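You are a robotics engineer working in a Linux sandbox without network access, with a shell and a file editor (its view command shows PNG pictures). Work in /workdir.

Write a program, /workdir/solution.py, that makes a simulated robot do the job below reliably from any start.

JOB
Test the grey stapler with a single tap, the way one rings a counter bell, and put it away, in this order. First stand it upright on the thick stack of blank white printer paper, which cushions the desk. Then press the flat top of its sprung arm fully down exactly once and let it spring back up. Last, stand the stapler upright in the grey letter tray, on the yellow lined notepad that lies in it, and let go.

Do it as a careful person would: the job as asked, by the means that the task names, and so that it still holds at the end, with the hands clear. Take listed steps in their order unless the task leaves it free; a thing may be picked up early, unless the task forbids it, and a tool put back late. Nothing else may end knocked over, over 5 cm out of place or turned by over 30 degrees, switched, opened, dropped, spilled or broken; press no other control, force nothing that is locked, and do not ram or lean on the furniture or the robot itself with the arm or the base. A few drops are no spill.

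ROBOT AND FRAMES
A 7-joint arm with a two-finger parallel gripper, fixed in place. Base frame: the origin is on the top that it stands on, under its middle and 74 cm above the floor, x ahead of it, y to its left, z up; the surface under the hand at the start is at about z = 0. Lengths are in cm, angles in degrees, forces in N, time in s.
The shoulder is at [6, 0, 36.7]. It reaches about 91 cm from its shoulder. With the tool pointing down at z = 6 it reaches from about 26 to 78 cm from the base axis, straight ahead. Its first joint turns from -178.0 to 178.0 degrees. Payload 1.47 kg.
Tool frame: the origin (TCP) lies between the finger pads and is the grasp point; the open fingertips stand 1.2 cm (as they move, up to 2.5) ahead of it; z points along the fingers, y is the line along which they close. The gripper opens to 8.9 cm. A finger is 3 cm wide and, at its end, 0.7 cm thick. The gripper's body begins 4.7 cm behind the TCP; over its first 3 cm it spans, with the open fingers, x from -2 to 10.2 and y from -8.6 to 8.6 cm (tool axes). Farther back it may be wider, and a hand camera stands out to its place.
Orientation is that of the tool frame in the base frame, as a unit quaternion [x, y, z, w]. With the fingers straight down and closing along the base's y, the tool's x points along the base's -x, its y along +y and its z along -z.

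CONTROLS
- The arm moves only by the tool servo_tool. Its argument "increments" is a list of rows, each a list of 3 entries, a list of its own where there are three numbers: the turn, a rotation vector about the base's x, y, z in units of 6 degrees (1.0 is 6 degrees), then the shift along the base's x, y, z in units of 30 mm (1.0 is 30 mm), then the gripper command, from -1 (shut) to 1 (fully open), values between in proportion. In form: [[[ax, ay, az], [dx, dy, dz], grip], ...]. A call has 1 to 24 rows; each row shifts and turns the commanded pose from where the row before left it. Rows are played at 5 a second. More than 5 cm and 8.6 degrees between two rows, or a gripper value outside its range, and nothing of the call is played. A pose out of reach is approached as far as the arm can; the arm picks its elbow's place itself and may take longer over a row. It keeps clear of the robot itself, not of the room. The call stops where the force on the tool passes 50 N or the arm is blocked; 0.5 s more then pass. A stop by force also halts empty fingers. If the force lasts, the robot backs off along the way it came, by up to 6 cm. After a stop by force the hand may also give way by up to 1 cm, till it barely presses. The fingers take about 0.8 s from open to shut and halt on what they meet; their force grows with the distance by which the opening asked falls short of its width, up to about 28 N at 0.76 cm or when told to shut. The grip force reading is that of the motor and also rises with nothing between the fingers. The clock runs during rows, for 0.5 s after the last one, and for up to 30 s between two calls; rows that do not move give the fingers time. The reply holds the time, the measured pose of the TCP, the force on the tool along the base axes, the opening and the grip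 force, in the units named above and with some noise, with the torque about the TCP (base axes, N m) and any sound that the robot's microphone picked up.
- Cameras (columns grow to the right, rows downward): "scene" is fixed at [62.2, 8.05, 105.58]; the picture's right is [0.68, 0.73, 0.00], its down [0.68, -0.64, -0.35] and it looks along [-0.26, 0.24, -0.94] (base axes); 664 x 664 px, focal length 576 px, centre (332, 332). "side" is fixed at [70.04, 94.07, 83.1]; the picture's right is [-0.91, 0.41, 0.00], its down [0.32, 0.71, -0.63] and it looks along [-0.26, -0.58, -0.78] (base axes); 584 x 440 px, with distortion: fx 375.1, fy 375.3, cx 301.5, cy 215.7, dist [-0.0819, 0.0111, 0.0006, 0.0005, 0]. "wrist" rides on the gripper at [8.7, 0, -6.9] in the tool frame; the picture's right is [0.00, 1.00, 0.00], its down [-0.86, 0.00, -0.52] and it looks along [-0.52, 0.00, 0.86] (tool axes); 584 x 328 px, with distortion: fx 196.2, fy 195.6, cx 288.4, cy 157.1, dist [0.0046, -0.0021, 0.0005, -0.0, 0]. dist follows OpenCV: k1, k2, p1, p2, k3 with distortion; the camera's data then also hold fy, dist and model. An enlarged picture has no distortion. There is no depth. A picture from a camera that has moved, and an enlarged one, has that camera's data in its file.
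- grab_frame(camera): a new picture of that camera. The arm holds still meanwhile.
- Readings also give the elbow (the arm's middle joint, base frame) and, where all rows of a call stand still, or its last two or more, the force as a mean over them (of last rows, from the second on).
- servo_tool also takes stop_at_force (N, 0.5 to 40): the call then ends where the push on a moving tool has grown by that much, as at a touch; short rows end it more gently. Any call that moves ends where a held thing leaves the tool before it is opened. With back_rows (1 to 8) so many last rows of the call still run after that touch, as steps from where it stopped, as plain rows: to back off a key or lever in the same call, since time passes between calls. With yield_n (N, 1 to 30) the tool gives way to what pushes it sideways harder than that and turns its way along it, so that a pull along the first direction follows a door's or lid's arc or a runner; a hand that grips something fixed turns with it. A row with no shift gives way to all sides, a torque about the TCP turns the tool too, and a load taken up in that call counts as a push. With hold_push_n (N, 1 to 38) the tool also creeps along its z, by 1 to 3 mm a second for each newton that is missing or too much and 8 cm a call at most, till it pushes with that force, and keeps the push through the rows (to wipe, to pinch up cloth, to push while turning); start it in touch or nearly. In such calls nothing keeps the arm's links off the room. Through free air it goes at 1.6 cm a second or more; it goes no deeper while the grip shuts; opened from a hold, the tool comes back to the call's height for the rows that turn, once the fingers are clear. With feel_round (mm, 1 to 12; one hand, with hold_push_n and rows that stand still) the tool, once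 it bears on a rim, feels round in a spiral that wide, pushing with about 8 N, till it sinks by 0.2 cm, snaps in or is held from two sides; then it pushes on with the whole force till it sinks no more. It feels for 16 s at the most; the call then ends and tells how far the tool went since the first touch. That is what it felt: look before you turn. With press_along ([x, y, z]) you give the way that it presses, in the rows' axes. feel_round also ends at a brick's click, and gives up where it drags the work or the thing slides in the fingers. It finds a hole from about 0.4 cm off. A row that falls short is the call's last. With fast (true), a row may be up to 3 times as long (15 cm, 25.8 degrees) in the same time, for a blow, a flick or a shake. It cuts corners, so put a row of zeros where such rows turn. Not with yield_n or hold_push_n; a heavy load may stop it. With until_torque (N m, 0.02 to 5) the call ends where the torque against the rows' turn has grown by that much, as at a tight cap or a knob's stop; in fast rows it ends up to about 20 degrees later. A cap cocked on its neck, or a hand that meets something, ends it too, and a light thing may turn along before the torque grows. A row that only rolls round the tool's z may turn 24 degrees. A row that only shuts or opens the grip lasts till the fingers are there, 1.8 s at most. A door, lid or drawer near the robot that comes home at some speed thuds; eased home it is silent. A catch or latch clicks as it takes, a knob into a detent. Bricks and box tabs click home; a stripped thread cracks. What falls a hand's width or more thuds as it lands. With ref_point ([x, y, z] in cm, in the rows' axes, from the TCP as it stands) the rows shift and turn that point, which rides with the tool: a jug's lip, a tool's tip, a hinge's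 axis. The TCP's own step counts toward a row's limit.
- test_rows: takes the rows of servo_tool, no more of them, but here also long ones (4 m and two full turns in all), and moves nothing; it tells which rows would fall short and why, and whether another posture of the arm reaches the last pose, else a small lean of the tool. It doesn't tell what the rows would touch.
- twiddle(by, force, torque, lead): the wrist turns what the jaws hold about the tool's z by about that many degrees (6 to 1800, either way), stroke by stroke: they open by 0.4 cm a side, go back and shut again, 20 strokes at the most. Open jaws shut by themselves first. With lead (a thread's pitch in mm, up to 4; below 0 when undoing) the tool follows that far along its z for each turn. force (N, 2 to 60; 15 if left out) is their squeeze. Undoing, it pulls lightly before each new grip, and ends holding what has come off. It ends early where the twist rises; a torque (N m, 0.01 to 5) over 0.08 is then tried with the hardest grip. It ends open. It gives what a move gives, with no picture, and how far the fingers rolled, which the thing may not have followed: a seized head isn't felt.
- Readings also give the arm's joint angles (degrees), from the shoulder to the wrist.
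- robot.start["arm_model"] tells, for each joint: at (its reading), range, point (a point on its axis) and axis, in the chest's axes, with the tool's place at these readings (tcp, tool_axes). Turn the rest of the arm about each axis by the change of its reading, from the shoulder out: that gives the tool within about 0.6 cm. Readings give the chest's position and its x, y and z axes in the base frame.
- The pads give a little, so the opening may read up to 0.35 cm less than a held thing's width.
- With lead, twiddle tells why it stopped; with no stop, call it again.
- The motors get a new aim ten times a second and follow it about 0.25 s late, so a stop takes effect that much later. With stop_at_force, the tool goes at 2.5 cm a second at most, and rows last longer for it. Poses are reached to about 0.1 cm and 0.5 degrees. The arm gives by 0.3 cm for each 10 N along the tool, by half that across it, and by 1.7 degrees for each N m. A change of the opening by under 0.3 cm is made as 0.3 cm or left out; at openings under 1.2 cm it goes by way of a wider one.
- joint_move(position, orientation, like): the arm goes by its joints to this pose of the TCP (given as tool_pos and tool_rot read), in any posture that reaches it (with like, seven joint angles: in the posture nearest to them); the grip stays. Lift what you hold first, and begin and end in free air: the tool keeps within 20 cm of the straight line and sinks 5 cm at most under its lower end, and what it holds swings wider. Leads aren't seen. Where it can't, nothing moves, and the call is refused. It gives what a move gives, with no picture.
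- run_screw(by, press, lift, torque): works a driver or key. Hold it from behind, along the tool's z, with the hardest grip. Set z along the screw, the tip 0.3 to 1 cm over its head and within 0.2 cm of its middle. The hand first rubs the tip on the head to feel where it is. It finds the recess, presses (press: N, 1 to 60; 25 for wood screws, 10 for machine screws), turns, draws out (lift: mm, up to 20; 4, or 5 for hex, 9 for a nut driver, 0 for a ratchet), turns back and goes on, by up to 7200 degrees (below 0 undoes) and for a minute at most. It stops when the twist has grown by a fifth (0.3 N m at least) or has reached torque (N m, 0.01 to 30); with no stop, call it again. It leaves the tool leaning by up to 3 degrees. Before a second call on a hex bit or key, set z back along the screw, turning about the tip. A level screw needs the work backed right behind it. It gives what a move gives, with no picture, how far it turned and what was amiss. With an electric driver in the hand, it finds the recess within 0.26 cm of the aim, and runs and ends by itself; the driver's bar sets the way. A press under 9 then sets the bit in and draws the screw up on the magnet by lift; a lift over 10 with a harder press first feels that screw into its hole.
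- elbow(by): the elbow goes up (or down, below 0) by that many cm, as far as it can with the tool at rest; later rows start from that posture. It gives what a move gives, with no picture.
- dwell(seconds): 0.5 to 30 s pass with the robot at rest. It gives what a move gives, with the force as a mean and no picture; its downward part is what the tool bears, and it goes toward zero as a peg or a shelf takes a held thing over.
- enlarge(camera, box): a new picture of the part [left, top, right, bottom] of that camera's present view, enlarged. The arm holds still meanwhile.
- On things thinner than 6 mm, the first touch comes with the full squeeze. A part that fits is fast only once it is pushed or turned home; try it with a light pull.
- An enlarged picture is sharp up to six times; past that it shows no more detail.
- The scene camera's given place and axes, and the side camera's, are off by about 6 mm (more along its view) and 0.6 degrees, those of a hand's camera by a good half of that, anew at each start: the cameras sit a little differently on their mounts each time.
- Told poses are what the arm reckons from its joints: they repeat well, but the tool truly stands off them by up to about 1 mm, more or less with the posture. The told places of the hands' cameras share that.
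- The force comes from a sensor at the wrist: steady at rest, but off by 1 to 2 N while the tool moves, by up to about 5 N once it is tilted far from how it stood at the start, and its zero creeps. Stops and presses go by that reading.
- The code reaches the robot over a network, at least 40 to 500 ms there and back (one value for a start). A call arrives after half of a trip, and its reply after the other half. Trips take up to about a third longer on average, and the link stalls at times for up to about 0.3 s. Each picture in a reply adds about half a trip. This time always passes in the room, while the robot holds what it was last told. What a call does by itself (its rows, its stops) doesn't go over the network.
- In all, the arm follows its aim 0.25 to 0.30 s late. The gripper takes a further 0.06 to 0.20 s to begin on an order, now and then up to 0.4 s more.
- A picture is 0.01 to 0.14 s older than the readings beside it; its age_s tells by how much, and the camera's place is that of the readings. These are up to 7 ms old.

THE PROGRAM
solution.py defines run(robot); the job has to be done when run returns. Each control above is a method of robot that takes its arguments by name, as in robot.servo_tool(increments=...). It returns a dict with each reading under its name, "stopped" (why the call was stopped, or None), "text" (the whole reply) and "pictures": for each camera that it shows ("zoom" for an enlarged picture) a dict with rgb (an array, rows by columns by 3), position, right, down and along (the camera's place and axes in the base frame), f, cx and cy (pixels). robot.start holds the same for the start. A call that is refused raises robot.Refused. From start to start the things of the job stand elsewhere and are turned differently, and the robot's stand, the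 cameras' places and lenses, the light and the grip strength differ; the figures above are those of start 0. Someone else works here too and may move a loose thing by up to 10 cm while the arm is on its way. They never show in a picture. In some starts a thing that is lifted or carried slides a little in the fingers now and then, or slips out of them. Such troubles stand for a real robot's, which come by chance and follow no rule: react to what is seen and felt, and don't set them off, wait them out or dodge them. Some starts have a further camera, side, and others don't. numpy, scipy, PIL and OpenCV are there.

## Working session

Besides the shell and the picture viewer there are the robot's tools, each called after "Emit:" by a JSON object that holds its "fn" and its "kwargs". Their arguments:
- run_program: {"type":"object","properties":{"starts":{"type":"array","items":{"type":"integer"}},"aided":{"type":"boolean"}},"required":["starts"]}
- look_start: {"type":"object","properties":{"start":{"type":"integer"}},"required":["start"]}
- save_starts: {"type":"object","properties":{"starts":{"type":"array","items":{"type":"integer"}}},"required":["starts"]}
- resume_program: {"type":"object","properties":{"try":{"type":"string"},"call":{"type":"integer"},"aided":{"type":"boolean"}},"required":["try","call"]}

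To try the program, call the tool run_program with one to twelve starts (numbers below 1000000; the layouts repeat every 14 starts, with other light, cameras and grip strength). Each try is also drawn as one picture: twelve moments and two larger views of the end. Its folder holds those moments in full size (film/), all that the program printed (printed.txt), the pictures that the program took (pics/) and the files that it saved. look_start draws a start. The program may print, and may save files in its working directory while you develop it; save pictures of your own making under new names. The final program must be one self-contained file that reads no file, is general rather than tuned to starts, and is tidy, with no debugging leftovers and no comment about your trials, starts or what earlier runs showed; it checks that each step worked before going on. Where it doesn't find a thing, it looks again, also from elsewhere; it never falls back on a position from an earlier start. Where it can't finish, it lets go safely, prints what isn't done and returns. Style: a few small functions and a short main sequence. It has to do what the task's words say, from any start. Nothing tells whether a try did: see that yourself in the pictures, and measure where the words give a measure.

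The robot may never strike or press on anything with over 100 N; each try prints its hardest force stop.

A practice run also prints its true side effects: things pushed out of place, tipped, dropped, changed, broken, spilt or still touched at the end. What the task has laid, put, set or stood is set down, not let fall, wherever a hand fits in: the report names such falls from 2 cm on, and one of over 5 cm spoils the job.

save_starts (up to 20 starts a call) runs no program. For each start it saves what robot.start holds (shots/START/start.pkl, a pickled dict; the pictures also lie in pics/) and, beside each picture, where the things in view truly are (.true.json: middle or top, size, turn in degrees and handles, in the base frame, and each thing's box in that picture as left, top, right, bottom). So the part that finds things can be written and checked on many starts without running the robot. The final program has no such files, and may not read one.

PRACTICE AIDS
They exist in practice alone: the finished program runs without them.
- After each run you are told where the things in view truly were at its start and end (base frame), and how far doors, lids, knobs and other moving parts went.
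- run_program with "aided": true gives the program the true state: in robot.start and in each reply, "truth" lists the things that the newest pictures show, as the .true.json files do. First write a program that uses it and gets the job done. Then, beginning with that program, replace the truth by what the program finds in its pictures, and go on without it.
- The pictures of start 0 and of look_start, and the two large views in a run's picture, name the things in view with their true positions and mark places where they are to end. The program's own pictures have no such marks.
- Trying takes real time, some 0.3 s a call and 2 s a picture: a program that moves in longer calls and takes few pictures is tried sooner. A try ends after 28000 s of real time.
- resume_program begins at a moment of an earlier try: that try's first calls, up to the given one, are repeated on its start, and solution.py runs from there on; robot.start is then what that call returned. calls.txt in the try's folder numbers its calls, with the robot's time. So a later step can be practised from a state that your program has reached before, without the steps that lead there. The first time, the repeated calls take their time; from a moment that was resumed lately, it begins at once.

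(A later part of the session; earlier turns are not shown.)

Emit:
{"fn": "run_program", "kwargs": {"starts": [28,29,30,31,32,33,34,35,36,37,38,39], "aided": true}}

```text
start 28: the program ran to its end; ended at 90 s after 65 calls; force stops 0; side effects: none; picture: runs/014_start28/film.png
truly, at the start (base frame, cm): stapler middle [33.6, 22.4, 1.6], turned 55.0 degrees; printer paper stack middle [46.8, 39.2, 0.6], turned -120.0 degrees; stapler arm middle [33.7, 22.5, 4.1], turned to -0.0 degrees (shut 0.0, open 9.0); letter tray top [67.2, 53.0, 0.4], turned -135.0 degrees; control key middle [57.4, 14.8, 0.6], slid to -0.0 (shut 0.0, open 0.1); function key middle [56.1, 13.2, 0.6], slid to -0.0 (shut 0.0, open 0.1); left shift key middle [58.3, 12.9, 0.7], slid to -0.0 (shut 0.0, open 0.1); letter z key middle [56.3, 10.5, 0.7], slid to -0.0 (shut 0.0, open 0.1); caps lock key middle [60.0, 12.0, 0.8], slid to -0.0 (shut 0.0, open 0.1); letter a key middle [58.4, 10.0, 0.8], slid to -0.0 (shut 0.0, open 0.1); letter s key middle [57.1, 8.5, 0.8], slid to -0.0 (shut 0.0, open 0.1); booklet middle [47.8, 6.3, 0.7], its own corners [[38.5, -2.3, 0.3], [39.3, -2.5, 0.5], [44.0, 17.9, 0.1], [43.3, 18.1, 0.0]], 52% lying open; letter d key middle [55.9, 7.1, 0.8], slid to -0.0 (shut 0.0, open 0.1); tab key middle [61.6, 11.0, 0.9], slid to -0.0 (shut 0.0, open 0.1); letter q key middle [60.1, 9.2, 0.9], slid to -0.0 (shut 0.0, open 0.1); note sheet middle [47.4, 4.7, 0.9], its own corners [[38.6, -1.7, 0.3], [51.5, -5.4, 1.2], [56.3, 11.1, 1.2], [43.3, 14.8, 0.1]], 100% lying open
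truly, at the end (base frame, cm): stapler middle [65.3, 53.6, 2.8], turned 48.0 degrees; printer paper stack middle [46.8, 39.2, 0.6], turned -120.0 degrees; stapler arm middle [65.4, 53.7, 5.3], turned to -0.0 degrees (shut 0.0, open 9.0); letter tray top [67.2, 53.1, 0.4], turned -135.0 degrees; letter tray middle [67.2, 53.1, 3.3], turned -135.0 degrees; notepad middle [66.5, 53.8, 0.8], turned -132.0 degrees; control key middle [57.4, 14.8, 0.6], slid to -0.0 (shut 0.0, open 0.1); calculator middle [93.0, 54.8, 1.0], turned -127.0 degrees; function key middle [56.1, 13.2, 0.6], slid to -0.0 (shut 0.0, open 0.1); left shift key middle [58.3, 12.9, 0.7], slid to -0.0 (shut 0.0, open 0.1); caps lock key middle [60.0, 12.0, 0.8], slid to -0.0 (shut 0.0, open 0.1); sticky notes middle [95.5, 41.0, 0.5], turned -140.0 degrees; tab key middle [61.6, 11.0, 0.9], slid to -0.0 (shut 0.0, open 0.1); letter z key middle [56.3, 10.5, 0.7], slid to -0.0 (shut 0.0, open 0.1); grave key middle [63.4, 10.1, 1.0], slid to -0.0 (shut 0.0, open 0.1); letter a key middle [58.4, 10.0, 0.8], slid to -0.0 (shut 0.0, open 0.1)
truly, parts that move: stapler arm turns from 0 (shut) to 9 (open) degrees: -0 at the start, -0 to -0 on the way, -0 at the end; control key slides from 0 (shut) to 1 (open) mm: -0 at the start, -0 to -0 on the way, -0 at the end; function key slides from 0 (shut) to 1 (open) mm: -0 at the start, -0 to -0 on the way, -0 at the end; left shift key slides from 0 (shut) to 1 (open) mm: -0 at the start, -0 to -0 on the way, -0 at the end; letter z key slides from 0 (shut) to 1 (open) mm: -0 at the start, -0 to -0 on the way, -0 at the end; caps lock key slides from 0 (shut) to 1 (open) mm: -0 at the start, -0 to -0 on the way, -0 at the end; letter a key slides from 0 (shut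) to 1 (open) mm: -0 at the start, -0 to -0 on the way, -0 at the end; letter s key slides from 0 (shut) to 1 (open) mm: -0 at the start, -0 to -0 on the way, -0 at the end

start 29: the program ran to its end; ended at 95 s after 65 calls; force stops 0; side effects: none; picture: runs/014_start29/film.png
truly, at the start (base frame, cm): stapler middle [24.5, 29.6, 1.6], turned -54.0 degrees; printer paper stack middle [43.8, 33.9, 0.6], turned -45.0 degrees; stapler arm middle [24.6, 29.5, 4.1], turned to -0.0 degrees (shut 0.0, open 9.0); letter tray top [60.1, 53.0, 0.4], turned -135.0 degrees; booklet middle [40.7, 6.3, 0.7], its own corners [[31.4, -2.3, 0.3], [32.2, -2.5, 0.5], [36.9, 17.9, 0.1], [36.2, 18.1, 0.0]], 52% lying open; note sheet middle [40.4, 4.7, 0.9], its own corners [[31.5, -1.7, 0.3], [44.5, -5.4, 1.2], [49.2, 11.1, 1.2], [36.3, 14.8, 0.1]], 100% lying open; letter z key middle [49.2, 10.5, 0.7], slid to -0.0 (shut 0.0, open 0.1); control key middle [50.3, 14.8, 0.6], slid to -0.0 (shut 0.0, open 0.1); left shift key middle [51.2, 12.9, 0.7], slid to -0.0 (shut 0.0, open 0.1); letter d key middle [48.9, 7.1, 0.8], slid to -0.0 (shut 0.0, open 0.1); letter s key middle [50.1, 8.5, 0.8], slid to -0.0 (shut 0.0, open 0.1); letter f key middle [47.6, 5.6, 0.8], slid to -0.0 (shut 0.0, open 0.1); letter a key middle [51.3, 10.0, 0.8], slid to -0.0 (shut 0.0, open 0.1); caps lock key middle [53.0, 12.0, 0.8], slid to -0.0 (shut 0.0, open 0.1); letter e key middle [50.6, 6.2, 0.9], slid to -0.0 (shut 0.0, open 0.1); letter r key middle [49.4, 4.8, 0.9], slid to -0.0 (shut 0.0, open 0.1)
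truly, at the end (base frame, cm): stapler middle [58.6, 54.9, 2.8], turned -132.0 degrees; printer paper stack middle [43.8, 34.0, 0.6], turned -45.0 degrees; stapler arm middle [58.5, 54.8, 5.3], turned to -0.0 degrees (shut 0.0, open 9.0); letter tray top [60.1, 53.0, 0.4], turned -135.0 degrees; letter tray middle [60.1, 53.0, 3.3], turned -135.0 degrees; notepad middle [59.4, 53.8, 0.8], turned -132.0 degrees; calculator middle [85.9, 54.8, 1.0], turned -127.0 degrees; control key middle [50.3, 14.8, 0.6], slid to -0.0 (shut 0.0, open 0.1); sticky notes middle [88.4, 41.0, 0.5], turned -140.0 degrees; left shift key middle [51.2, 12.9, 0.7], slid to -0.0 (shut 0.0, open 0.1); caps lock key middle [53.0, 12.0, 0.8], slid to -0.0 (shut 0.0, open 0.1); tab key middle [54.6, 11.0, 0.9], slid to -0.0 (shut 0.0, open 0.1); letter z key middle [49.2, 10.5, 0.7], slid to -0.0 (shut 0.0, open 0.1); grave key middle [56.3, 10.1, 1.0], slid to -0.0 (shut 0.0, open 0.1); letter a key middle [51.3, 10.0, 0.8], slid to -0.0 (shut 0.0, open 0.1); top desk pedestal drawer middle [61.7, 44.4, -23.7], slid to 0.0 (shut 0.0, open 45.5)
truly, parts that move: stapler arm turns from 0 (shut) to 9 (open) degrees: -0 at the start, -0 to -0 on the way, -0 at the end; letter z key slides from 0 (shut) to 1 (open) mm: -0 at the start, -0 to -0 on the way, -0 at the end; control key slides from 0 (shut) to 1 (open) mm: -0 at the start, -0 to -0 on the way, -0 at the end; left shift key slides from 0 (shut) to 1 (open) mm: -0 at the start, -0 to -0 on the way, -0 at the end; letter d key slides from 0 (shut) to 1 (open) mm: -0 at the start, -0 to -0 on the way, -0 at the end; letter s key slides from 0 (shut) to 1 (open) mm: -0 at the start, -0 to -0 on the way, -0 at the end; letter f key slides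 from 0 (shut) to 1 (open) mm: -0 at the start, -0 to -0 on the way, -0 at the end; letter a key slides from 0 (shut) to 1 (open) mm: -0 at the start, -0 to -0 on the way, -0 at the end

start 30: the program ran to its end; ended at 146 s after 87 calls; force stops 0; side effects: none; picture: runs/014_start30/film.png
truly, at the start (base frame, cm): stapler middle [43.5, 43.0, 1.6], turned -27.0 degrees; printer paper stack middle [36.9, 22.1, 0.6], turned -35.0 degrees; stapler arm middle [43.7, 42.9, 4.1], turned to -0.0 degrees (shut 0.0, open 9.0); letter tray top [63.6, 49.5, 0.4], turned -135.0 degrees
truly, at the end (base frame, cm): stapler middle [62.5, 50.6, 2.8], turned 48.0 degrees; printer paper stack middle [36.9, 22.1, 0.6], turned -35.0 degrees; stapler arm middle [62.6, 50.7, 5.3], turned to -0.0 degrees (shut 0.0, open 9.0); letter tray top [63.6, 49.5, 0.4], turned -135.0 degrees; letter tray middle [63.6, 49.5, 3.3], turned -135.0 degrees; notepad middle [62.9, 50.2, 0.8], turned -132.0 degrees; calculator middle [89.4, 51.3, 1.0], turned -127.0 degrees; control key middle [53.9, 11.3, 0.6], slid to -0.0 (shut 0.0, open 0.1); sticky notes middle [91.9, 37.5, 0.5], turned -140.0 degrees; function key middle [52.5, 9.6, 0.6], slid to -0.0 (shut 0.0, open 0.1); left shift key middle [54.7, 9.3, 0.7], slid to -0.0 (shut 0.0, open 0.1); caps lock key middle [56.5, 8.5, 0.8], slid to -0.0 (shut 0.0, open 0.1); tab key middle [58.1, 7.4, 0.9], slid to -0.0 (shut 0.0, open 0.1); letter z key middle [52.8, 6.9, 0.7], slid to -0.0 (shut 0.0, open 0.1); grave key middle [59.9, 6.6, 1.0], slid to -0.0 (shut 0.0, open 0.1); letter a key middle [54.8, 6.5, 0.8], slid to -0.0 (shut 0.0, open 0.1)
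truly, parts that move: stapler arm turns from 0 (shut) to 9 (open) degrees: -0 at the start, -0 to 0.1 on the way, -0 at the end; control key slides from 0 (shut) to 1 (open) mm: -0 at the start, -0 to -0 on the way, -0 at the end; function key slides from 0 (shut) to 1 (open) mm: -0 at the start, -0 to -0 on the way, -0 at the end; left shift key slides from 0 (shut) to 1 (open) mm: -0 at the start, -0 to -0 on the way, -0 at the end; caps lock key slides from 0 (shut) to 1 (open) mm: -0 at the start, -0 to -0 on the way, -0 at the end; tab key slides from 0 (shut) to 1 (open) mm: -0 at the start, -0 to -0 on the way, -0 at the end; letter z key slides from 0 (shut) to 1 (open) mm: -0 at the start, -0 to -0 on the way, -0 at the end; grave key slides from 0 (shut) to 1 (open) mm: -0 at the start, -0 to -0 on the way, -0 at the end

start 31: the program ran to its end; ended at 99 s after 65 calls; force stops 0; side effects: none; picture: runs/014_start31/film.png
truly, at the start (base frame, cm): stapler middle [29.3, 32.0, 1.6], turned 62.0 degrees; printer paper stack middle [50.1, 37.8, 0.6], turned -130.0 degrees; stapler arm middle [29.4, 32.2, 4.1], turned to -0.0 degrees (shut 0.0, open 9.0); letter tray top [67.2, 53.0, 0.4], turned -135.0 degrees
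truly, at the end (base frame, cm): stapler middle [65.5, 53.7, 2.8], turned 48.0 degrees; printer paper stack middle [50.1, 37.9, 0.6], turned -130.0 degrees; stapler arm middle [65.6, 53.9, 5.3], turned to -0.0 degrees (shut 0.0, open 9.0); letter tray top [67.2, 53.1, 0.4], turned -135.0 degrees; letter tray middle [67.2, 53.1, 3.3], turned -135.0 degrees; notepad middle [66.5, 53.8, 0.8], turned -132.0 degrees; control key middle [57.4, 14.8, 0.6], slid to -0.0 (shut 0.0, open 0.1); calculator middle [93.0, 54.8, 1.0], turned -127.0 degrees; function key middle [56.1, 13.2, 0.6], slid to -0.0 (shut 0.0, open 0.1); left shift key middle [58.3, 12.9, 0.7], slid to -0.0 (shut 0.0, open 0.1); sticky notes middle [95.5, 41.0, 0.5], turned -140.0 degrees; caps lock key middle [60.0, 12.0, 0.8], slid to -0.0 (shut 0.0, open 0.1); tab key middle [61.6, 11.0, 0.9], slid to -0.0 (shut 0.0, open 0.1); letter z key middle [56.3, 10.5, 0.7], slid to -0.0 (shut 0.0, open 0.1); grave key middle [63.4, 10.1, 1.0], slid to -0.0 (shut 0.0, open 0.1); letter a key middle [58.4, 10.0, 0.8], slid to -0.0 (shut 0.0, open 0.1)
truly, parts that move: stapler arm turns from 0 (shut) to 9 (open) degrees: -0 at the start, -0 to -0 on the way, -0 at the end; control key slides from 0 (shut) to 1 (open) mm: -0 at the start, -0 to -0 on the way, -0 at the end; function key slides from 0 (shut) to 1 (open) mm: -0 at the start, -0 to -0 on the way, -0 at the end; left shift key slides from 0 (shut) to 1 (open) mm: -0 at the start, -0 to -0 on the way, -0 at the end; caps lock key slides from 0 (shut) to 1 (open) mm: -0 at the start, -0 to -0 on the way, -0 at the end; tab key slides from 0 (shut) to 1 (open) mm: -0 at the start, -0 to -0 on the way, -0 at the end; letter z key slides from 0 (shut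) to 1 (open) mm: -0 at the start, -0 to -0 on the way, -0 at the end; grave key slides from 0 (shut) to 1 (open) mm: -0 at the start, -0 to -0 on the way, -0 at the end

start 32: the program ran to its end; ended at 116 s after 78 calls; force stops 0; side effects: none; picture: runs/014_start32/film.png
truly, at the start (base frame, cm): stapler middle [32.5, 20.3, 1.6], turned -97.0 degrees; printer paper stack middle [49.3, 40.0, 0.6], turned -133.0 degrees; stapler arm middle [32.4, 20.2, 4.1], turned to -0.0 degrees (shut 0.0, open 9.0); letter tray top [67.2, 53.0, 0.4], turned -135.0 degrees; right bracket key middle [46.7, -6.9, 0.9], slid to -0.0 (shut 0.0, open 0.1); left bracket key middle [48.0, -5.4, 0.9], slid to -0.0 (shut 0.0, open 0.1); mouse forward button middle [39.8, -14.1, 2.7], slid to -0.0 (shut 0.0, open 0.1); equals key middle [48.8, -7.4, 1.0], slid to -0.0 (shut 0.0, open 0.1); quote key middle [46.2, -4.6, 0.8], slid to -0.0 (shut 0.0, open 0.1); mouse back button middle [38.5, -13.2, 2.7], slid to -0.0 (shut 0.0, open 0.1); hash key middle [45.5, -8.4, 0.9], slid to -0.0 (shut 0.0, open 0.1); enter key middle [44.5, -6.6, 0.8], slid to -0.0 (shut 0.0, open 0.1); backspace key middle [47.3, -9.2, 1.0], slid to -0.0 (shut 0.0, open 0.1); minus key middle [50.0, -5.9, 1.0], slid to -0.0 (shut 0.0, open 0.1); f-twelve key middle [49.4, -9.1, 1.1], slid to -0.0 (shut 0.0, open 0.1); f-eleven key middle [50.6, -7.6, 1.1], slid to -0.0 (shut 0.0, open 0.1)
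truly, at the end (base frame, cm): stapler middle [65.1, 53.9, 2.8], turned -131.0 degrees; printer paper stack middle [49.3, 40.0, 0.6], turned -133.0 degrees; stapler arm middle [65.0, 53.8, 5.3], turned to -0.0 degrees (shut 0.0, open 9.0); letter tray top [67.2, 53.1, 0.4], turned -135.0 degrees; letter tray middle [67.2, 53.1, 3.3], turned -135.0 degrees; notepad middle [66.5, 53.8, 0.8], turned -132.0 degrees; control key middle [57.4, 14.8, 0.6], slid to -0.0 (shut 0.0, open 0.1); calculator middle [93.0, 54.8, 1.0], turned -127.0 degrees; function key middle [56.1, 13.2, 0.6], slid to -0.0 (shut 0.0, open 0.1); left shift key middle [58.3, 12.9, 0.7], slid to -0.0 (shut 0.0, open 0.1); caps lock key middle [60.0, 12.0, 0.8], slid to -0.0 (shut 0.0, open 0.1); sticky notes middle [95.5, 41.0, 0.5], turned -140.0 degrees; tab key middle [61.6, 11.0, 0.9], slid to -0.0 (shut 0.0, open 0.1); letter z key middle [56.3, 10.5, 0.7], slid to -0.0 (shut 0.0, open 0.1); grave key middle [63.4, 10.1, 1.0], slid to -0.0 (shut 0.0, open 0.1); letter a key middle [58.4, 10.0, 0.8], slid to -0.0 (shut 0.0, open 0.1)
truly, parts that move: stapler arm turns from 0 (shut) to 9 (open) degrees: -0 at the start, -0 to -0 on the way, -0 at the end; right bracket key slides from 0 (shut) to 1 (open) mm: -0 at the start, -0 to -0 on the way, -0 at the end; left bracket key slides from 0 (shut) to 1 (open) mm: -0 at the start, -0 to -0 on the way, -0 at the end; mouse forward button slides from 0 (shut) to 1 (open) mm: -0 at the start, -0 to -0 on the way, -0 at the end; equals key slides from 0 (shut) to 1 (open) mm: -0 at the start, -0 to -0 on the way, -0 at the end; quote key slides from 0 (shut) to 1 (open) mm: -0 at the start, -0 to -0 on the way, -0 at the end; mouse back button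 slides from 0 (shut) to 1 (open) mm: -0 at the start, -0 to -0 on the way, -0 at the end; hash key slides from 0 (shut) to 1 (open) mm: -0 at the start, -0 to -0 on the way, -0 at the end

start 33: the program ran to its end; ended at 107 s after 71 calls; force stops 0; side effects: none; picture: runs/014_start33/film.png
truly, at the start (base frame, cm): stapler middle [31.4, 27.2, 1.6], turned -66.0 degrees; printer paper stack middle [48.6, 34.0, 0.6], turned 131.0 degrees; stapler arm middle [31.4, 27.0, 4.1], turned to -0.0 degrees (shut 0.0, open 9.0); letter tray top [67.2, 53.0, 0.4], turned -135.0 degrees; note sheet middle [47.4, 4.7, 0.9], its own corners [[38.6, -1.7, 0.3], [51.5, -5.4, 1.2], [56.3, 11.1, 1.2], [43.3, 14.8, 0.1]], 100% lying open; booklet middle [47.8, 6.3, 0.7], its own corners [[38.5, -2.3, 0.3], [39.3, -2.5, 0.5], [44.0, 17.9, 0.1], [43.3, 18.1, 0.0]], 52% lying open; right arrow key middle [41.3, -4.5, 0.6], slid to -0.0 (shut 0.0, open 0.1); up arrow key middle [44.1, -4.1, 0.7], slid to -0.0 (shut 0.0, open 0.1); right shift key middle [42.8, -5.8, 0.7], slid to -0.0 (shut 0.0, open 0.1); quote key middle [46.2, -4.6, 0.8], slid to -0.0 (shut 0.0, open 0.1); letter f key middle [54.7, 5.6, 0.8], slid to -0.0 (shut 0.0, open 0.1); letter y key middle [54.0, 1.9, 0.9], slid to -0.0 (shut 0.0, open 0.1); letter d key middle [55.9, 7.1, 0.8], slid to -0.0 (shut 0.0, open 0.1); letter z key middle [56.3, 10.5, 0.7], slid to -0.0 (shut 0.0, open 0.1); keyboard middle [52.7, 2.3, 0.5], turned -130.0 degrees; enter key middle [44.5, -6.6, 0.8], slid to -0.0 (shut 0.0, open 0.1)
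truly, at the end (base frame, cm): stapler middle [65.8, 54.2, 2.8], turned -132.0 degrees; printer paper stack middle [48.6, 33.9, 0.6], turned 131.0 degrees; stapler arm middle [65.7, 54.1, 5.3], turned to -0.0 degrees (shut 0.0, open 9.0); letter tray top [67.2, 53.0, 0.4], turned -135.0 degrees; letter tray middle [67.2, 53.0, 3.3], turned -135.0 degrees; notepad middle [66.5, 53.8, 0.8], turned -132.0 degrees; calculator middle [93.0, 54.8, 1.0], turned -127.0 degrees; control key middle [57.4, 14.8, 0.6], slid to -0.0 (shut 0.0, open 0.1); left shift key middle [58.3, 12.9, 0.7], slid to -0.0 (shut 0.0, open 0.1); sticky notes middle [95.5, 41.0, 0.5], turned -140.0 degrees; caps lock key middle [60.0, 12.0, 0.8], slid to -0.0 (shut 0.0, open 0.1); tab key middle [61.6, 11.0, 0.9], slid to -0.0 (shut 0.0, open 0.1); letter z key middle [56.3, 10.5, 0.7], slid to -0.0 (shut 0.0, open 0.1); grave key middle [63.4, 10.1, 1.0], slid to -0.0 (shut 0.0, open 0.1); letter a key middle [58.4, 10.0, 0.8], slid to -0.0 (shut 0.0, open 0.1); letter q key middle [60.1, 9.2, 0.9], slid to -0.0 (shut 0.0, open 0.1)
truly, parts that move: stapler arm turns from 0 (shut) to 9 (open) degrees: -0 at the start, -0 to -0 on the way, -0 at the end; right arrow key slides from 0 (shut) to 1 (open) mm: -0 at the start, -0 to -0 on the way, -0 at the end; up arrow key slides from 0 (shut) to 1 (open) mm: -0 at the start, -0 to -0 on the way, -0 at the end; right shift key slides from 0 (shut) to 1 (open) mm: -0 at the start, -0 to -0 on the way, -0 at the end; quote key slides from 0 (shut) to 1 (open) mm: -0 at the start, -0 to -0 on the way, -0 at the end; letter f key slides from 0 (shut) to 1 (open) mm: -0 at the start, -0 to -0 on the way, -0 at the end; letter y key slides from 0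 (shut) to 1 (open) mm: -0 at the start, -0 to -0 on the way, -0 at the end; letter d key slides from 0 (shut) to 1 (open) mm: -0 at the start, -0 to -0 on the way, -0 at the end

start 34: the program ran to its end; ended at 162 s after 120 calls; force stops 0; side effects: none; picture: runs/014_start34/film.png
truly, at the start (base frame, cm): stapler middle [25.2, 36.1, 1.6], turned -136.0 degrees; printer paper stack middle [38.9, 27.9, 0.6], turned -48.0 degrees; stapler arm middle [25.1, 36.0, 4.1], turned to -0.0 degrees (shut 0.0, open 9.0); letter tray top [63.6, 49.5, 0.4], turned -135.0 degrees; booklet middle [44.2, 2.8, 0.7], its own corners [[35.0, -5.8, 0.3], [35.7, -6.1, 0.5], [40.5, 14.4, 0.1], [39.8, 14.6, 0.0]], 52% lying open; letter z key middle [52.8, 6.9, 0.7], slid to -0.0 (shut 0.0, open 0.1); note sheet middle [43.9, 1.2, 0.9], its own corners [[35.1, -5.2, 0.3], [48.0, -8.9, 1.2], [52.7, 7.6, 1.2], [39.8, 11.3, 0.1]], 100% lying open; control key middle [53.9, 11.3, 0.6], slid to -0.0 (shut 0.0, open 0.1); left shift key middle [54.7, 9.3, 0.7], slid to -0.0 (shut 0.0, open 0.1); letter d key middle [52.4, 3.5, 0.8], slid to -0.0 (shut 0.0, open 0.1); letter s key middle [53.6, 5.0, 0.8], slid to -0.0 (shut 0.0, open 0.1); letter a key middle [54.8, 6.5, 0.8], slid to -0.0 (shut 0.0, open 0.1); caps lock key middle [56.5, 8.5, 0.8], slid to -0.0 (shut 0.0, open 0.1); letter e key middle [54.2, 2.7, 0.9], slid to -0.0 (shut 0.0, open 0.1); letter w key middle [55.4, 4.2, 0.9], slid to -0.0 (shut 0.0, open 0.1); letter r key middle [52.9, 1.2, 0.9], slid to -0.0 (shut 0.0, open 0.1)
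truly, at the end (base frame, cm): stapler middle [62.0, 50.7, 2.8], turned -131.0 degrees; printer paper stack middle [38.9, 27.9, 0.6], turned -48.0 degrees; stapler arm middle [61.9, 50.6, 5.3], turned to -0.0 degrees (shut 0.0, open 9.0); letter tray top [63.6, 49.5, 0.4], turned -135.0 degrees; letter tray middle [63.6, 49.5, 3.3], turned -135.0 degrees; notepad middle [62.9, 50.2, 0.8], turned -132.0 degrees; calculator middle [89.4, 51.3, 1.0], turned -127.0 degrees; control key middle [53.9, 11.3, 0.6], slid to -0.0 (shut 0.0, open 0.1); sticky notes middle [91.9, 37.5, 0.5], turned -140.0 degrees; left shift key middle [54.7, 9.3, 0.7], slid to -0.0 (shut 0.0, open 0.1); caps lock key middle [56.5, 8.5, 0.8], slid to -0.0 (shut 0.0, open 0.1); tab key middle [58.1, 7.4, 0.9], slid to -0.0 (shut 0.0, open 0.1); grave key middle [59.9, 6.6, 1.0], slid to -0.0 (shut 0.0, open 0.1); letter a key middle [54.8, 6.5, 0.8], slid to -0.0 (shut 0.0, open 0.1); top desk pedestal drawer middle [65.2, 40.8, -23.7], slid to 0.0 (shut 0.0, open 45.5); letter q key middle [56.6, 5.6, 0.9], slid to -0.0 (shut 0.0, open 0.1)
truly, parts that move: stapler arm turns from 0 (shut) to 9 (open) degrees: -0 at the start, -0 to -0 on the way, -0 at the end; letter z key slides from 0 (shut) to 1 (open) mm: -0 at the start, -0 to -0 on the way, -0 at the end; control key slides from 0 (shut) to 1 (open) mm: -0 at the start, -0 to -0 on the way, -0 at the end; left shift key slides from 0 (shut) to 1 (open) mm: -0 at the start, -0 to -0 on the way, -0 at the end; letter d key slides from 0 (shut) to 1 (open) mm: -0 at the start, -0 to -0 on the way, -0 at the end; letter s key slides from 0 (shut) to 1 (open) mm: -0 at the start, -0 to -0 on the way, -0 at the end; letter a key slides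 from 0 (shut) to 1 (open) mm: -0 at the start, -0 to -0 on the way, -0 at the end; caps lock key slides from 0 (shut) to 1 (open) mm: -0 at the start, -0 to -0 on the way, -0 at the end
Stopped: the stapler was not found. Not done: standing it on the notepad.

start 35: the program ran to its end; ended at 128 s after 69 calls; force stops 0; side effects: none; picture: runs/014_start35/film.png
truly, at the start (base frame, cm): stapler middle [51.5, 8.8, 1.6], turned -147.0 degrees; printer paper stack middle [53.7, -6.9, 0.6], turned 87.0 degrees; stapler arm middle [51.4, 8.7, 4.1], turned to -0.0 degrees (shut 0.0, open 9.0); letter tray top [90.0, -5.0, 0.4], turned 180.0 degrees; booklet middle [43.2, -24.3, 0.7], its own corners [[30.6, -23.9, 0.3], [31.0, -24.6, 0.5], [48.8, -13.5, 0.0], [48.4, -12.8, 0.0]], 52% lying open; note sheet middle [41.9, -25.2, 0.9], its own corners [[31.1, -23.5, 0.3], [37.6, -35.3, 1.2], [52.7, -26.9, 1.2], [46.1, -15.2, 0.1]], 100% lying open; letter z key middle [52.2, -27.4, 0.7], slid to -0.0 (shut 0.0, open 0.1); control key middle [56.1, -25.2, 0.6], slid to -0.0 (shut 0.0, open 0.1); left shift key middle [55.3, -27.1, 0.7], slid to -0.0 (shut 0.0, open 0.1); letter d key middle [49.5, -29.6, 0.8], slid to -0.0 (shut 0.0, open 0.1); letter f key middle [47.6, -29.7, 0.8], slid to -0.0 (shut 0.0, open 0.1); letter s key middle [51.4, -29.4, 0.8], slid to -0.0 (shut 0.0, open 0.1); letter a key middle [53.3, -29.2, 0.8], slid to -0.0 (shut 0.0, open 0.1); caps lock key middle [55.9, -29.0, 0.8], slid to -0.0 (shut 0.0, open 0.1); letter e key middle [50.2, -31.4, 0.9], slid to -0.0 (shut 0.0, open 0.1); letter r key middle [48.3, -31.6, 0.9], slid to -0.0 (shut 0.0, open 0.1)
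truly, at the end (base frame, cm): stapler middle [88.7, -3.4, 2.8], turned -178.0 degrees; printer paper stack middle [53.7, -7.0, 0.6], turned 87.0 degrees; stapler arm middle [88.5, -3.4, 5.3], turned to -0.0 degrees (shut 0.0, open 9.0); letter tray top [90.0, -5.0, 0.4], turned 180.0 degrees; letter tray middle [90.0, -5.0, 3.3], turned 180.0 degrees; notepad middle [90.0, -4.0, 0.8], turned -177.0 degrees; calculator middle [109.5, -22.0, 1.0], turned -172.0 degrees; control key middle [56.1, -25.2, 0.6], slid to -0.0 (shut 0.0, open 0.1); left shift key middle [55.3, -27.1, 0.7], slid to -0.0 (shut 0.0, open 0.1); sticky notes middle [101.5, -33.5, 0.5], turned 175.0 degrees; caps lock key middle [55.9, -29.0, 0.8], slid to -0.0 (shut 0.0, open 0.1); tab key middle [56.3, -30.9, 0.9], slid to -0.0 (shut 0.0, open 0.1); letter z key middle [52.2, -27.4, 0.7], slid to -0.0 (shut 0.0, open 0.1); grave key middle [57.0, -32.7, 1.0], slid to -0.0 (shut 0.0, open 0.1); letter a key middle [53.3, -29.2, 0.8], slid to -0.0 (shut 0.0, open 0.1); letter q key middle [54.0, -31.1, 0.9], slid to -0.0 (shut 0.0, open 0.1)
truly, parts that move: stapler arm turns from 0 (shut) to 9 (open) degrees: -0 at the start, -0 to -0 on the way, -0 at the end; letter z key slides from 0 (shut) to 1 (open) mm: -0 at the start, -0 to -0 on the way, -0 at the end; control key slides from 0 (shut) to 1 (open) mm: -0 at the start, -0 to -0 on the way, -0 at the end; left shift key slides from 0 (shut) to 1 (open) mm: -0 at the start, -0 to -0 on the way, -0 at the end; letter d key slides from 0 (shut) to 1 (open) mm: -0 at the start, -0 to -0 on the way, -0 at the end; letter f key slides from 0 (shut) to 1 (open) mm: -0 at the start, -0 to -0 on the way, -0 at the end; letter s key slides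 from 0 (shut) to 1 (open) mm: -0 at the start, -0 to -0 on the way, -0 at the end; letter a key slides from 0 (shut) to 1 (open) mm: -0 at the start, -0 to -0 on the way, -0 at the end

start 36: the program ran to its end; ended at 175 s after 120 calls; force stops 0; side effects: stapler was let fall 3 cm into its place; picture: runs/014_start36/film.png
truly, at the start (base frame, cm): stapler middle [44.6, 50.4, 1.6], turned -93.0 degrees; printer paper stack middle [54.4, 37.5, 0.6], turned -45.0 degrees; stapler arm middle [44.6, 50.3, 4.1], turned to -0.0 degrees (shut 0.0, open 9.0); letter tray top [70.7, 56.6, 0.4], turned -135.0 degrees; note sheet middle [51.0, 8.3, 0.9], its own corners [[42.2, 1.8, 0.3], [55.1, -1.8, 1.2], [59.8, 14.7, 1.2], [46.9, 18.4, 0.1]], 100% lying open; booklet middle [51.3, 9.8, 0.7], its own corners [[42.0, 1.2, 0.3], [42.8, 1.0, 0.5], [47.5, 21.5, 0.1], [46.8, 21.7, 0.0]], 52% lying open; right arrow key middle [44.8, -1.0, 0.6], slid to -0.0 (shut 0.0, open 0.1); up arrow key middle [47.7, -0.6, 0.7], slid to -0.0 (shut 0.0, open 0.1); right shift key middle [46.3, -2.2, 0.7], slid to -0.0 (shut 0.0, open 0.1); quote key middle [49.7, -1.1, 0.8], slid to -0.0 (shut 0.0, open 0.1); letter g key middle [57.0, 7.7, 0.8], slid to -0.0 (shut 0.0, open 0.1); enter key middle [48.1, -3.1, 0.8], slid to -0.0 (shut 0.0, open 0.1); letter u key middle [56.4, 3.9, 0.9], slid to -0.0 (shut 0.0, open 0.1); left bracket key middle [51.5, -1.9, 0.9], slid to -0.0 (shut 0.0, open 0.1); letter y key middle [57.6, 5.4, 0.9], slid to -0.0 (shut 0.0, open 0.1); letter f key middle [58.2, 9.2, 0.8], slid to -0.0 (shut 0.0, open 0.1)
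truly, at the end (base frame, cm): stapler middle [68.1, 54.8, 2.8], turned 175.0 degrees; printer paper stack middle [54.4, 37.5, 0.6], turned -45.0 degrees; stapler arm middle [68.0, 54.8, 5.3], turned to -0.0 degrees (shut 0.0, open 9.0); letter tray top [70.7, 56.6, 0.4], turned -135.0 degrees; letter tray middle [70.7, 56.6, 3.3], turned -135.0 degrees; notepad middle [70.0, 57.3, 0.8], turned -132.0 degrees; calculator middle [96.5, 58.4, 1.0], turned -127.0 degrees; sticky notes middle [99.0, 44.6, 0.5], turned -140.0 degrees; control key middle [61.0, 18.3, 0.6], slid to -0.0 (shut 0.0, open 0.1); left shift key middle [61.8, 16.4, 0.7], slid to -0.0 (shut 0.0, open 0.1); function key middle [59.6, 16.7, 0.6], slid to -0.0 (shut 0.0, open 0.1); caps lock key middle [63.6, 15.5, 0.8], slid to -0.0 (shut 0.0, open 0.1); tab key middle [65.2, 14.5, 0.9], slid to -0.0 (shut 0.0, open 0.1); laptop control key middle [89.1, 19.2, 4.9], slid to -0.0 (shut 0.0, open 0.1); grave key middle [66.9, 13.7, 1.0], slid to -0.0 (shut 0.0, open 0.1); letter z key middle [59.8, 14.0, 0.7], slid to -0.0 (shut 0.0, open 0.1)
truly, parts that move: stapler arm turns from 0 (shut) to 9 (open) degrees: -0 at the start, -0 to 1.4 on the way, -0 at the end; right arrow key slides from 0 (shut) to 1 (open) mm: -0 at the start, -0 to -0 on the way, -0 at the end; up arrow key slides from 0 (shut) to 1 (open) mm: -0 at the start, -0 to -0 on the way, -0 at the end; right shift key slides from 0 (shut) to 1 (open) mm: -0 at the start, -0 to -0 on the way, -0 at the end; quote key slides from 0 (shut) to 1 (open) mm: -0 at the start, -0 to -0 on the way, -0 at the end; letter g key slides from 0 (shut) to 1 (open) mm: -0 at the start, -0 to -0 on the way, -0 at the end; enter key slides from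 0 (shut) to 1 (open) mm: -0 at the start, -0 to -0 on the way, -0 at the end; letter u key slides from 0 (shut) to 1 (open) mm: -0 at the start, -0 to -0 on the way, -0 at the end
Stopped: the stapler could not be gripped. Not done: standing it on the notepad.

start 37: the program ran to its end; ended at 88 s after 65 calls; force stops 0; side effects: none; picture: runs/014_start37/film.png
truly, at the start (base frame, cm): stapler middle [37.3, 45.4, 1.6], turned -11.0 degrees; printer paper stack middle [50.9, 34.0, 0.6], turned -45.0 degrees; stapler arm middle [37.5, 45.4, 4.1], turned to -0.0 degrees (shut 0.0, open 9.0); letter tray top [67.2, 53.0, 0.4], turned -135.0 degrees; control key middle [57.4, 14.8, 0.6], slid to -0.0 (shut 0.0, open 0.1); left shift key middle [58.3, 12.9, 0.7], slid to -0.0 (shut 0.0, open 0.1); letter z key middle [56.3, 10.5, 0.7], slid to -0.0 (shut 0.0, open 0.1); caps lock key middle [60.0, 12.0, 0.8], slid to -0.0 (shut 0.0, open 0.1); letter a key middle [58.4, 10.0, 0.8], slid to -0.0 (shut 0.0, open 0.1); booklet middle [47.8, 6.3, 0.7], its own corners [[38.5, -2.3, 0.3], [39.3, -2.5, 0.5], [44.0, 17.9, 0.1], [43.3, 18.1, 0.0]], 52% lying open; letter s key middle [57.1, 8.5, 0.8], slid to -0.0 (shut 0.0, open 0.1); letter d key middle [55.9, 7.1, 0.8], slid to -0.0 (shut 0.0, open 0.1); tab key middle [61.6, 11.0, 0.9], slid to -0.0 (shut 0.0, open 0.1); note sheet middle [47.4, 4.7, 0.9], its own corners [[38.6, -1.7, 0.3], [51.5, -5.4, 1.2], [56.3, 11.1, 1.2], [43.3, 14.8, 0.1]], 100% lying open; letter q key middle [60.1, 9.2, 0.9], slid to -0.0 (shut 0.0, open 0.1); letter f key middle [54.7, 5.6, 0.8], slid to -0.0 (shut 0.0, open 0.1)
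truly, at the end (base frame, cm): stapler middle [65.1, 54.3, 2.8], turned 48.0 degrees; printer paper stack middle [50.9, 34.0, 0.6], turned -45.0 degrees; stapler arm middle [65.2, 54.4, 5.3], turned to -0.0 degrees (shut 0.0, open 9.0); letter tray top [67.2, 53.1, 0.4], turned -135.0 degrees; letter tray middle [67.2, 53.1, 3.3], turned -135.0 degrees; notepad middle [66.5, 53.8, 0.8], turned -132.0 degrees; calculator middle [93.0, 54.8, 1.0], turned -127.0 degrees; control key middle [57.4, 14.8, 0.6], slid to -0.0 (shut 0.0, open 0.1); left shift key middle [58.3, 12.9, 0.7], slid to -0.0 (shut 0.0, open 0.1); sticky notes middle [95.5, 41.0, 0.5], turned -140.0 degrees; caps lock key middle [60.0, 12.0, 0.8], slid to -0.0 (shut 0.0, open 0.1); tab key middle [61.6, 11.0, 0.9], slid to -0.0 (shut 0.0, open 0.1); letter z key middle [56.3, 10.5, 0.7], slid to -0.0 (shut 0.0, open 0.1); grave key middle [63.4, 10.1, 1.0], slid to -0.0 (shut 0.0, open 0.1); letter a key middle [58.4, 10.0, 0.8], slid to -0.0 (shut 0.0, open 0.1); letter q key middle [60.1, 9.2, 0.9], slid to -0.0 (shut 0.0, open 0.1)
truly, parts that move: stapler arm turns from 0 (shut) to 9 (open) degrees: -0 at the start, -0 to -0 on the way, -0 at the end; control key slides from 0 (shut) to 1 (open) mm: -0 at the start, -0 to -0 on the way, -0 at the end; left shift key slides from 0 (shut) to 1 (open) mm: -0 at the start, -0 to -0 on the way, -0 at the end; letter z key slides from 0 (shut) to 1 (open) mm: -0 at the start, -0 to -0 on the way, -0 at the end; caps lock key slides from 0 (shut) to 1 (open) mm: -0 at the start, -0 to -0 on the way, -0 at the end; letter a key slides from 0 (shut) to 1 (open) mm: -0 at the start, -0 to -0 on the way, -0 at the end; letter s key slides from 0 (shut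) to 1 (open) mm: -0 at the start, -0 to -0 on the way, -0 at the end; letter d key slides from 0 (shut) to 1 (open) mm: -0 at the start, -0 to -0 on the way, -0 at the end

start 38: the program ran to its end; ended at 48 s after 41 calls; force stops 0; side effects: none; picture: runs/014_start38/film.png
truly, at the start (base frame, cm): stapler middle [22.1, 27.3, 1.6], turned -76.0 degrees; printer paper stack middle [48.6, 28.3, 0.6], turned -140.0 degrees; stapler arm middle [22.1, 27.2, 4.1], turned to -0.0 degrees (shut 0.0, open 9.0); letter tray top [63.6, 49.5, 0.4], turned -135.0 degrees
truly, at the end (base frame, cm): stapler middle [16.4, 20.2, 1.6], turned -90.0 degrees; printer paper stack middle [48.6, 28.3, 0.6], turned -140.0 degrees; stapler arm middle [16.4, 20.0, 4.1], turned to -0.0 degrees (shut 0.0, open 9.0); letter tray top [63.6, 49.5, 0.4], turned -135.0 degrees; booklet middle [44.2, 2.8, 0.7], its own corners [[35.0, -5.8, 0.3], [35.7, -6.1, 0.5], [40.5, 14.4, 0.1], [39.8, 14.6, 0.0]], 52% lying open; note sheet middle [43.9, 1.2, 0.9], its own corners [[35.1, -5.2, 0.3], [48.0, -8.9, 1.2], [52.7, 7.6, 1.2], [39.8, 11.3, 0.1]], 100% lying open; down arrow key middle [39.1, -6.4, 0.6], slid to -0.0 (shut 0.0, open 0.1); right arrow key middle [37.8, -8.1, 0.6], slid to -0.0 (shut 0.0, open 0.1); up arrow key middle [40.6, -7.6, 0.7], slid to -0.0 (shut 0.0, open 0.1); right shift key middle [39.2, -9.3, 0.7], slid to -0.0 (shut 0.0, open 0.1); function key middle [52.5, 9.6, 0.6], slid to -0.0 (shut 0.0, open 0.1); letter x key middle [51.5, 5.5, 0.7], slid to -0.0 (shut 0.0, open 0.1); control key middle [53.9, 11.3, 0.6], slid to -0.0 (shut 0.0, open 0.1); letter z key middle [52.8, 6.9, 0.7], slid to -0.0 (shut 0.0, open 0.1);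 quote key middle [42.7, -8.1, 0.8], slid to -0.0 (shut 0.0, open 0.1); letter g key middle [50.0, 0.6, 0.8], slid to -0.0 (shut 0.0, open 0.1)
truly, parts that move: stapler arm turns from 0 (shut) to 9 (open) degrees: -0 at the start, -0 to -0 on the way, -0 at the end; control key slides from 0 (shut) to 1 (open) mm: -0 at the start, -0 to -0 on the way, -0 at the end; function key slides from 0 (shut) to 1 (open) mm: -0 at the start, -0 to -0 on the way, -0 at the end; left shift key slides from 0 (shut) to 1 (open) mm: -0 at the start, -0 to -0 on the way, -0 at the end; caps lock key slides from 0 (shut) to 1 (open) mm: -0 at the start, -0 to -0 on the way, -0 at the end; tab key slides from 0 (shut) to 1 (open) mm: -0 at the start, -0 to -0 on the way, -0 at the end; letter z key slides from 0 (shut) to 1 (open) mm: -0 at the start, -0 to -0 on the way, -0 at the end; grave key slides from 0 (shut) to 1 (open) mm: -0 at the start, -0 to -0 on the way, -0 at the end
Stopped: the stapler could not be gripped. Not done: standing the stapler on the paper stack, tapping it, standing it on the notepad.

start 39: the program ran to its end; ended at 94 s after 69 calls; force stops 0; side effects: none; picture: runs/014_start39/film.png
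truly, at the start (base frame, cm): stapler middle [29.8, 40.9, 1.6], turned 43.0 degrees; printer paper stack middle [37.0, 28.4, 0.6], turned 135.0 degrees; stapler arm middle [29.9, 41.0, 4.1], turned to -0.0 degrees (shut 0.0, open 9.0); letter tray top [60.1, 53.0, 0.4], turned -135.0 degrees; note sheet middle [40.4, 4.7, 0.9], its own corners [[31.5, -1.7, 0.3], [44.5, -5.4, 1.2], [49.2, 11.1, 1.2], [36.3, 14.8, 0.1]], 100% lying open; booklet middle [40.7, 6.3, 0.7], its own corners [[31.4, -2.3, 0.3], [32.2, -2.5, 0.5], [36.9, 17.9, 0.0], [36.2, 18.1, 0.0]], 52% lying open; letter x key middle [48.0, 9.0, 0.7], slid to -0.0 (shut 0.0, open 0.1); letter f key middle [47.6, 5.6, 0.8], slid to -0.0 (shut 0.0, open 0.1); letter d key middle [48.9, 7.1, 0.8], slid to -0.0 (shut 0.0, open 0.1); letter z key middle [49.2, 10.5, 0.7], slid to -0.0 (shut 0.0, open 0.1); letter s key middle [50.1, 8.5, 0.8], slid to -0.0 (shut 0.0, open 0.1); letter t key middle [48.2, 3.3, 0.9], slid to -0.0 (shut 0.0, open 0.1); letter r key middle [49.4, 4.8, 0.9], slid to -0.0 (shut 0.0, open 0.1); function key middle [49.0, 13.1, 0.6], slid to -0.0 (shut 0.0, open 0.1); letter y key middle [47.0, 1.8, 0.9], slid to -0.0 (shut 0.0, open 0.1); letter e key middle [50.6, 6.2, 0.9], slid to -0.0 (shut 0.0, open 0.1)
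truly, at the end (base frame, cm): stapler middle [58.6, 54.0, 2.8], turned 48.0 degrees; printer paper stack middle [37.0, 28.4, 0.6], turned 135.0 degrees; stapler arm middle [58.7, 54.2, 5.3], turned to -0.0 degrees (shut 0.0, open 9.0); letter tray top [60.1, 53.1, 0.4], turned -135.0 degrees; letter tray middle [60.1, 53.1, 3.3], turned -135.0 degrees; notepad middle [59.4, 53.8, 0.8], turned -132.0 degrees; calculator middle [85.9, 54.8, 1.0], turned -127.0 degrees; control key middle [50.4, 14.8, 0.6], slid to -0.0 (shut 0.0, open 0.1); sticky notes middle [88.4, 41.0, 0.5], turned -140.0 degrees; function key middle [49.0, 13.1, 0.6], slid to -0.0 (shut 0.0, open 0.1); left shift key middle [51.2, 12.8, 0.7], slid to -0.0 (shut 0.0, open 0.1); caps lock key middle [53.0, 12.0, 0.8], slid to -0.0 (shut 0.0, open 0.1); tab key middle [54.6, 11.0, 0.9], slid to -0.0 (shut 0.0, open 0.1); letter z key middle [49.2, 10.5, 0.7], slid to -0.0 (shut 0.0, open 0.1); grave key middle [56.3, 10.1, 1.0], slid to -0.0 (shut 0.0, open 0.1); letter a key middle [51.3, 10.0, 0.8], slid to -0.0 (shut 0.0, open 0.1)
truly, parts that move: stapler arm turns from 0 (shut) to 9 (open) degrees: -0 at the start, -0 to 0.1 on the way, -0 at the end; letter x key slides from 0 (shut) to 1 (open) mm: -0 at the start, -0 to -0 on the way, -0 at the end; letter f key slides from 0 (shut) to 1 (open) mm: -0 at the start, -0 to -0 on the way, -0 at the end; letter d key slides from 0 (shut) to 1 (open) mm: -0 at the start, -0 to -0 on the way, -0 at the end; letter z key slides from 0 (shut) to 1 (open) mm: -0 at the start, -0 to -0 on the way, -0 at the end; letter s key slides from 0 (shut) to 1 (open) mm: -0 at the start, -0 to -0 on the way, -0 at the end; letter t key slides from 0 (shut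) to 1 (open) mm: -0 at the start, -0 to -0 on the way, -0 at the end; letter r key slides from 0 (shut) to 1 (open) mm: -0 at the start, -0 to -0 on the way, -0 at the end
```

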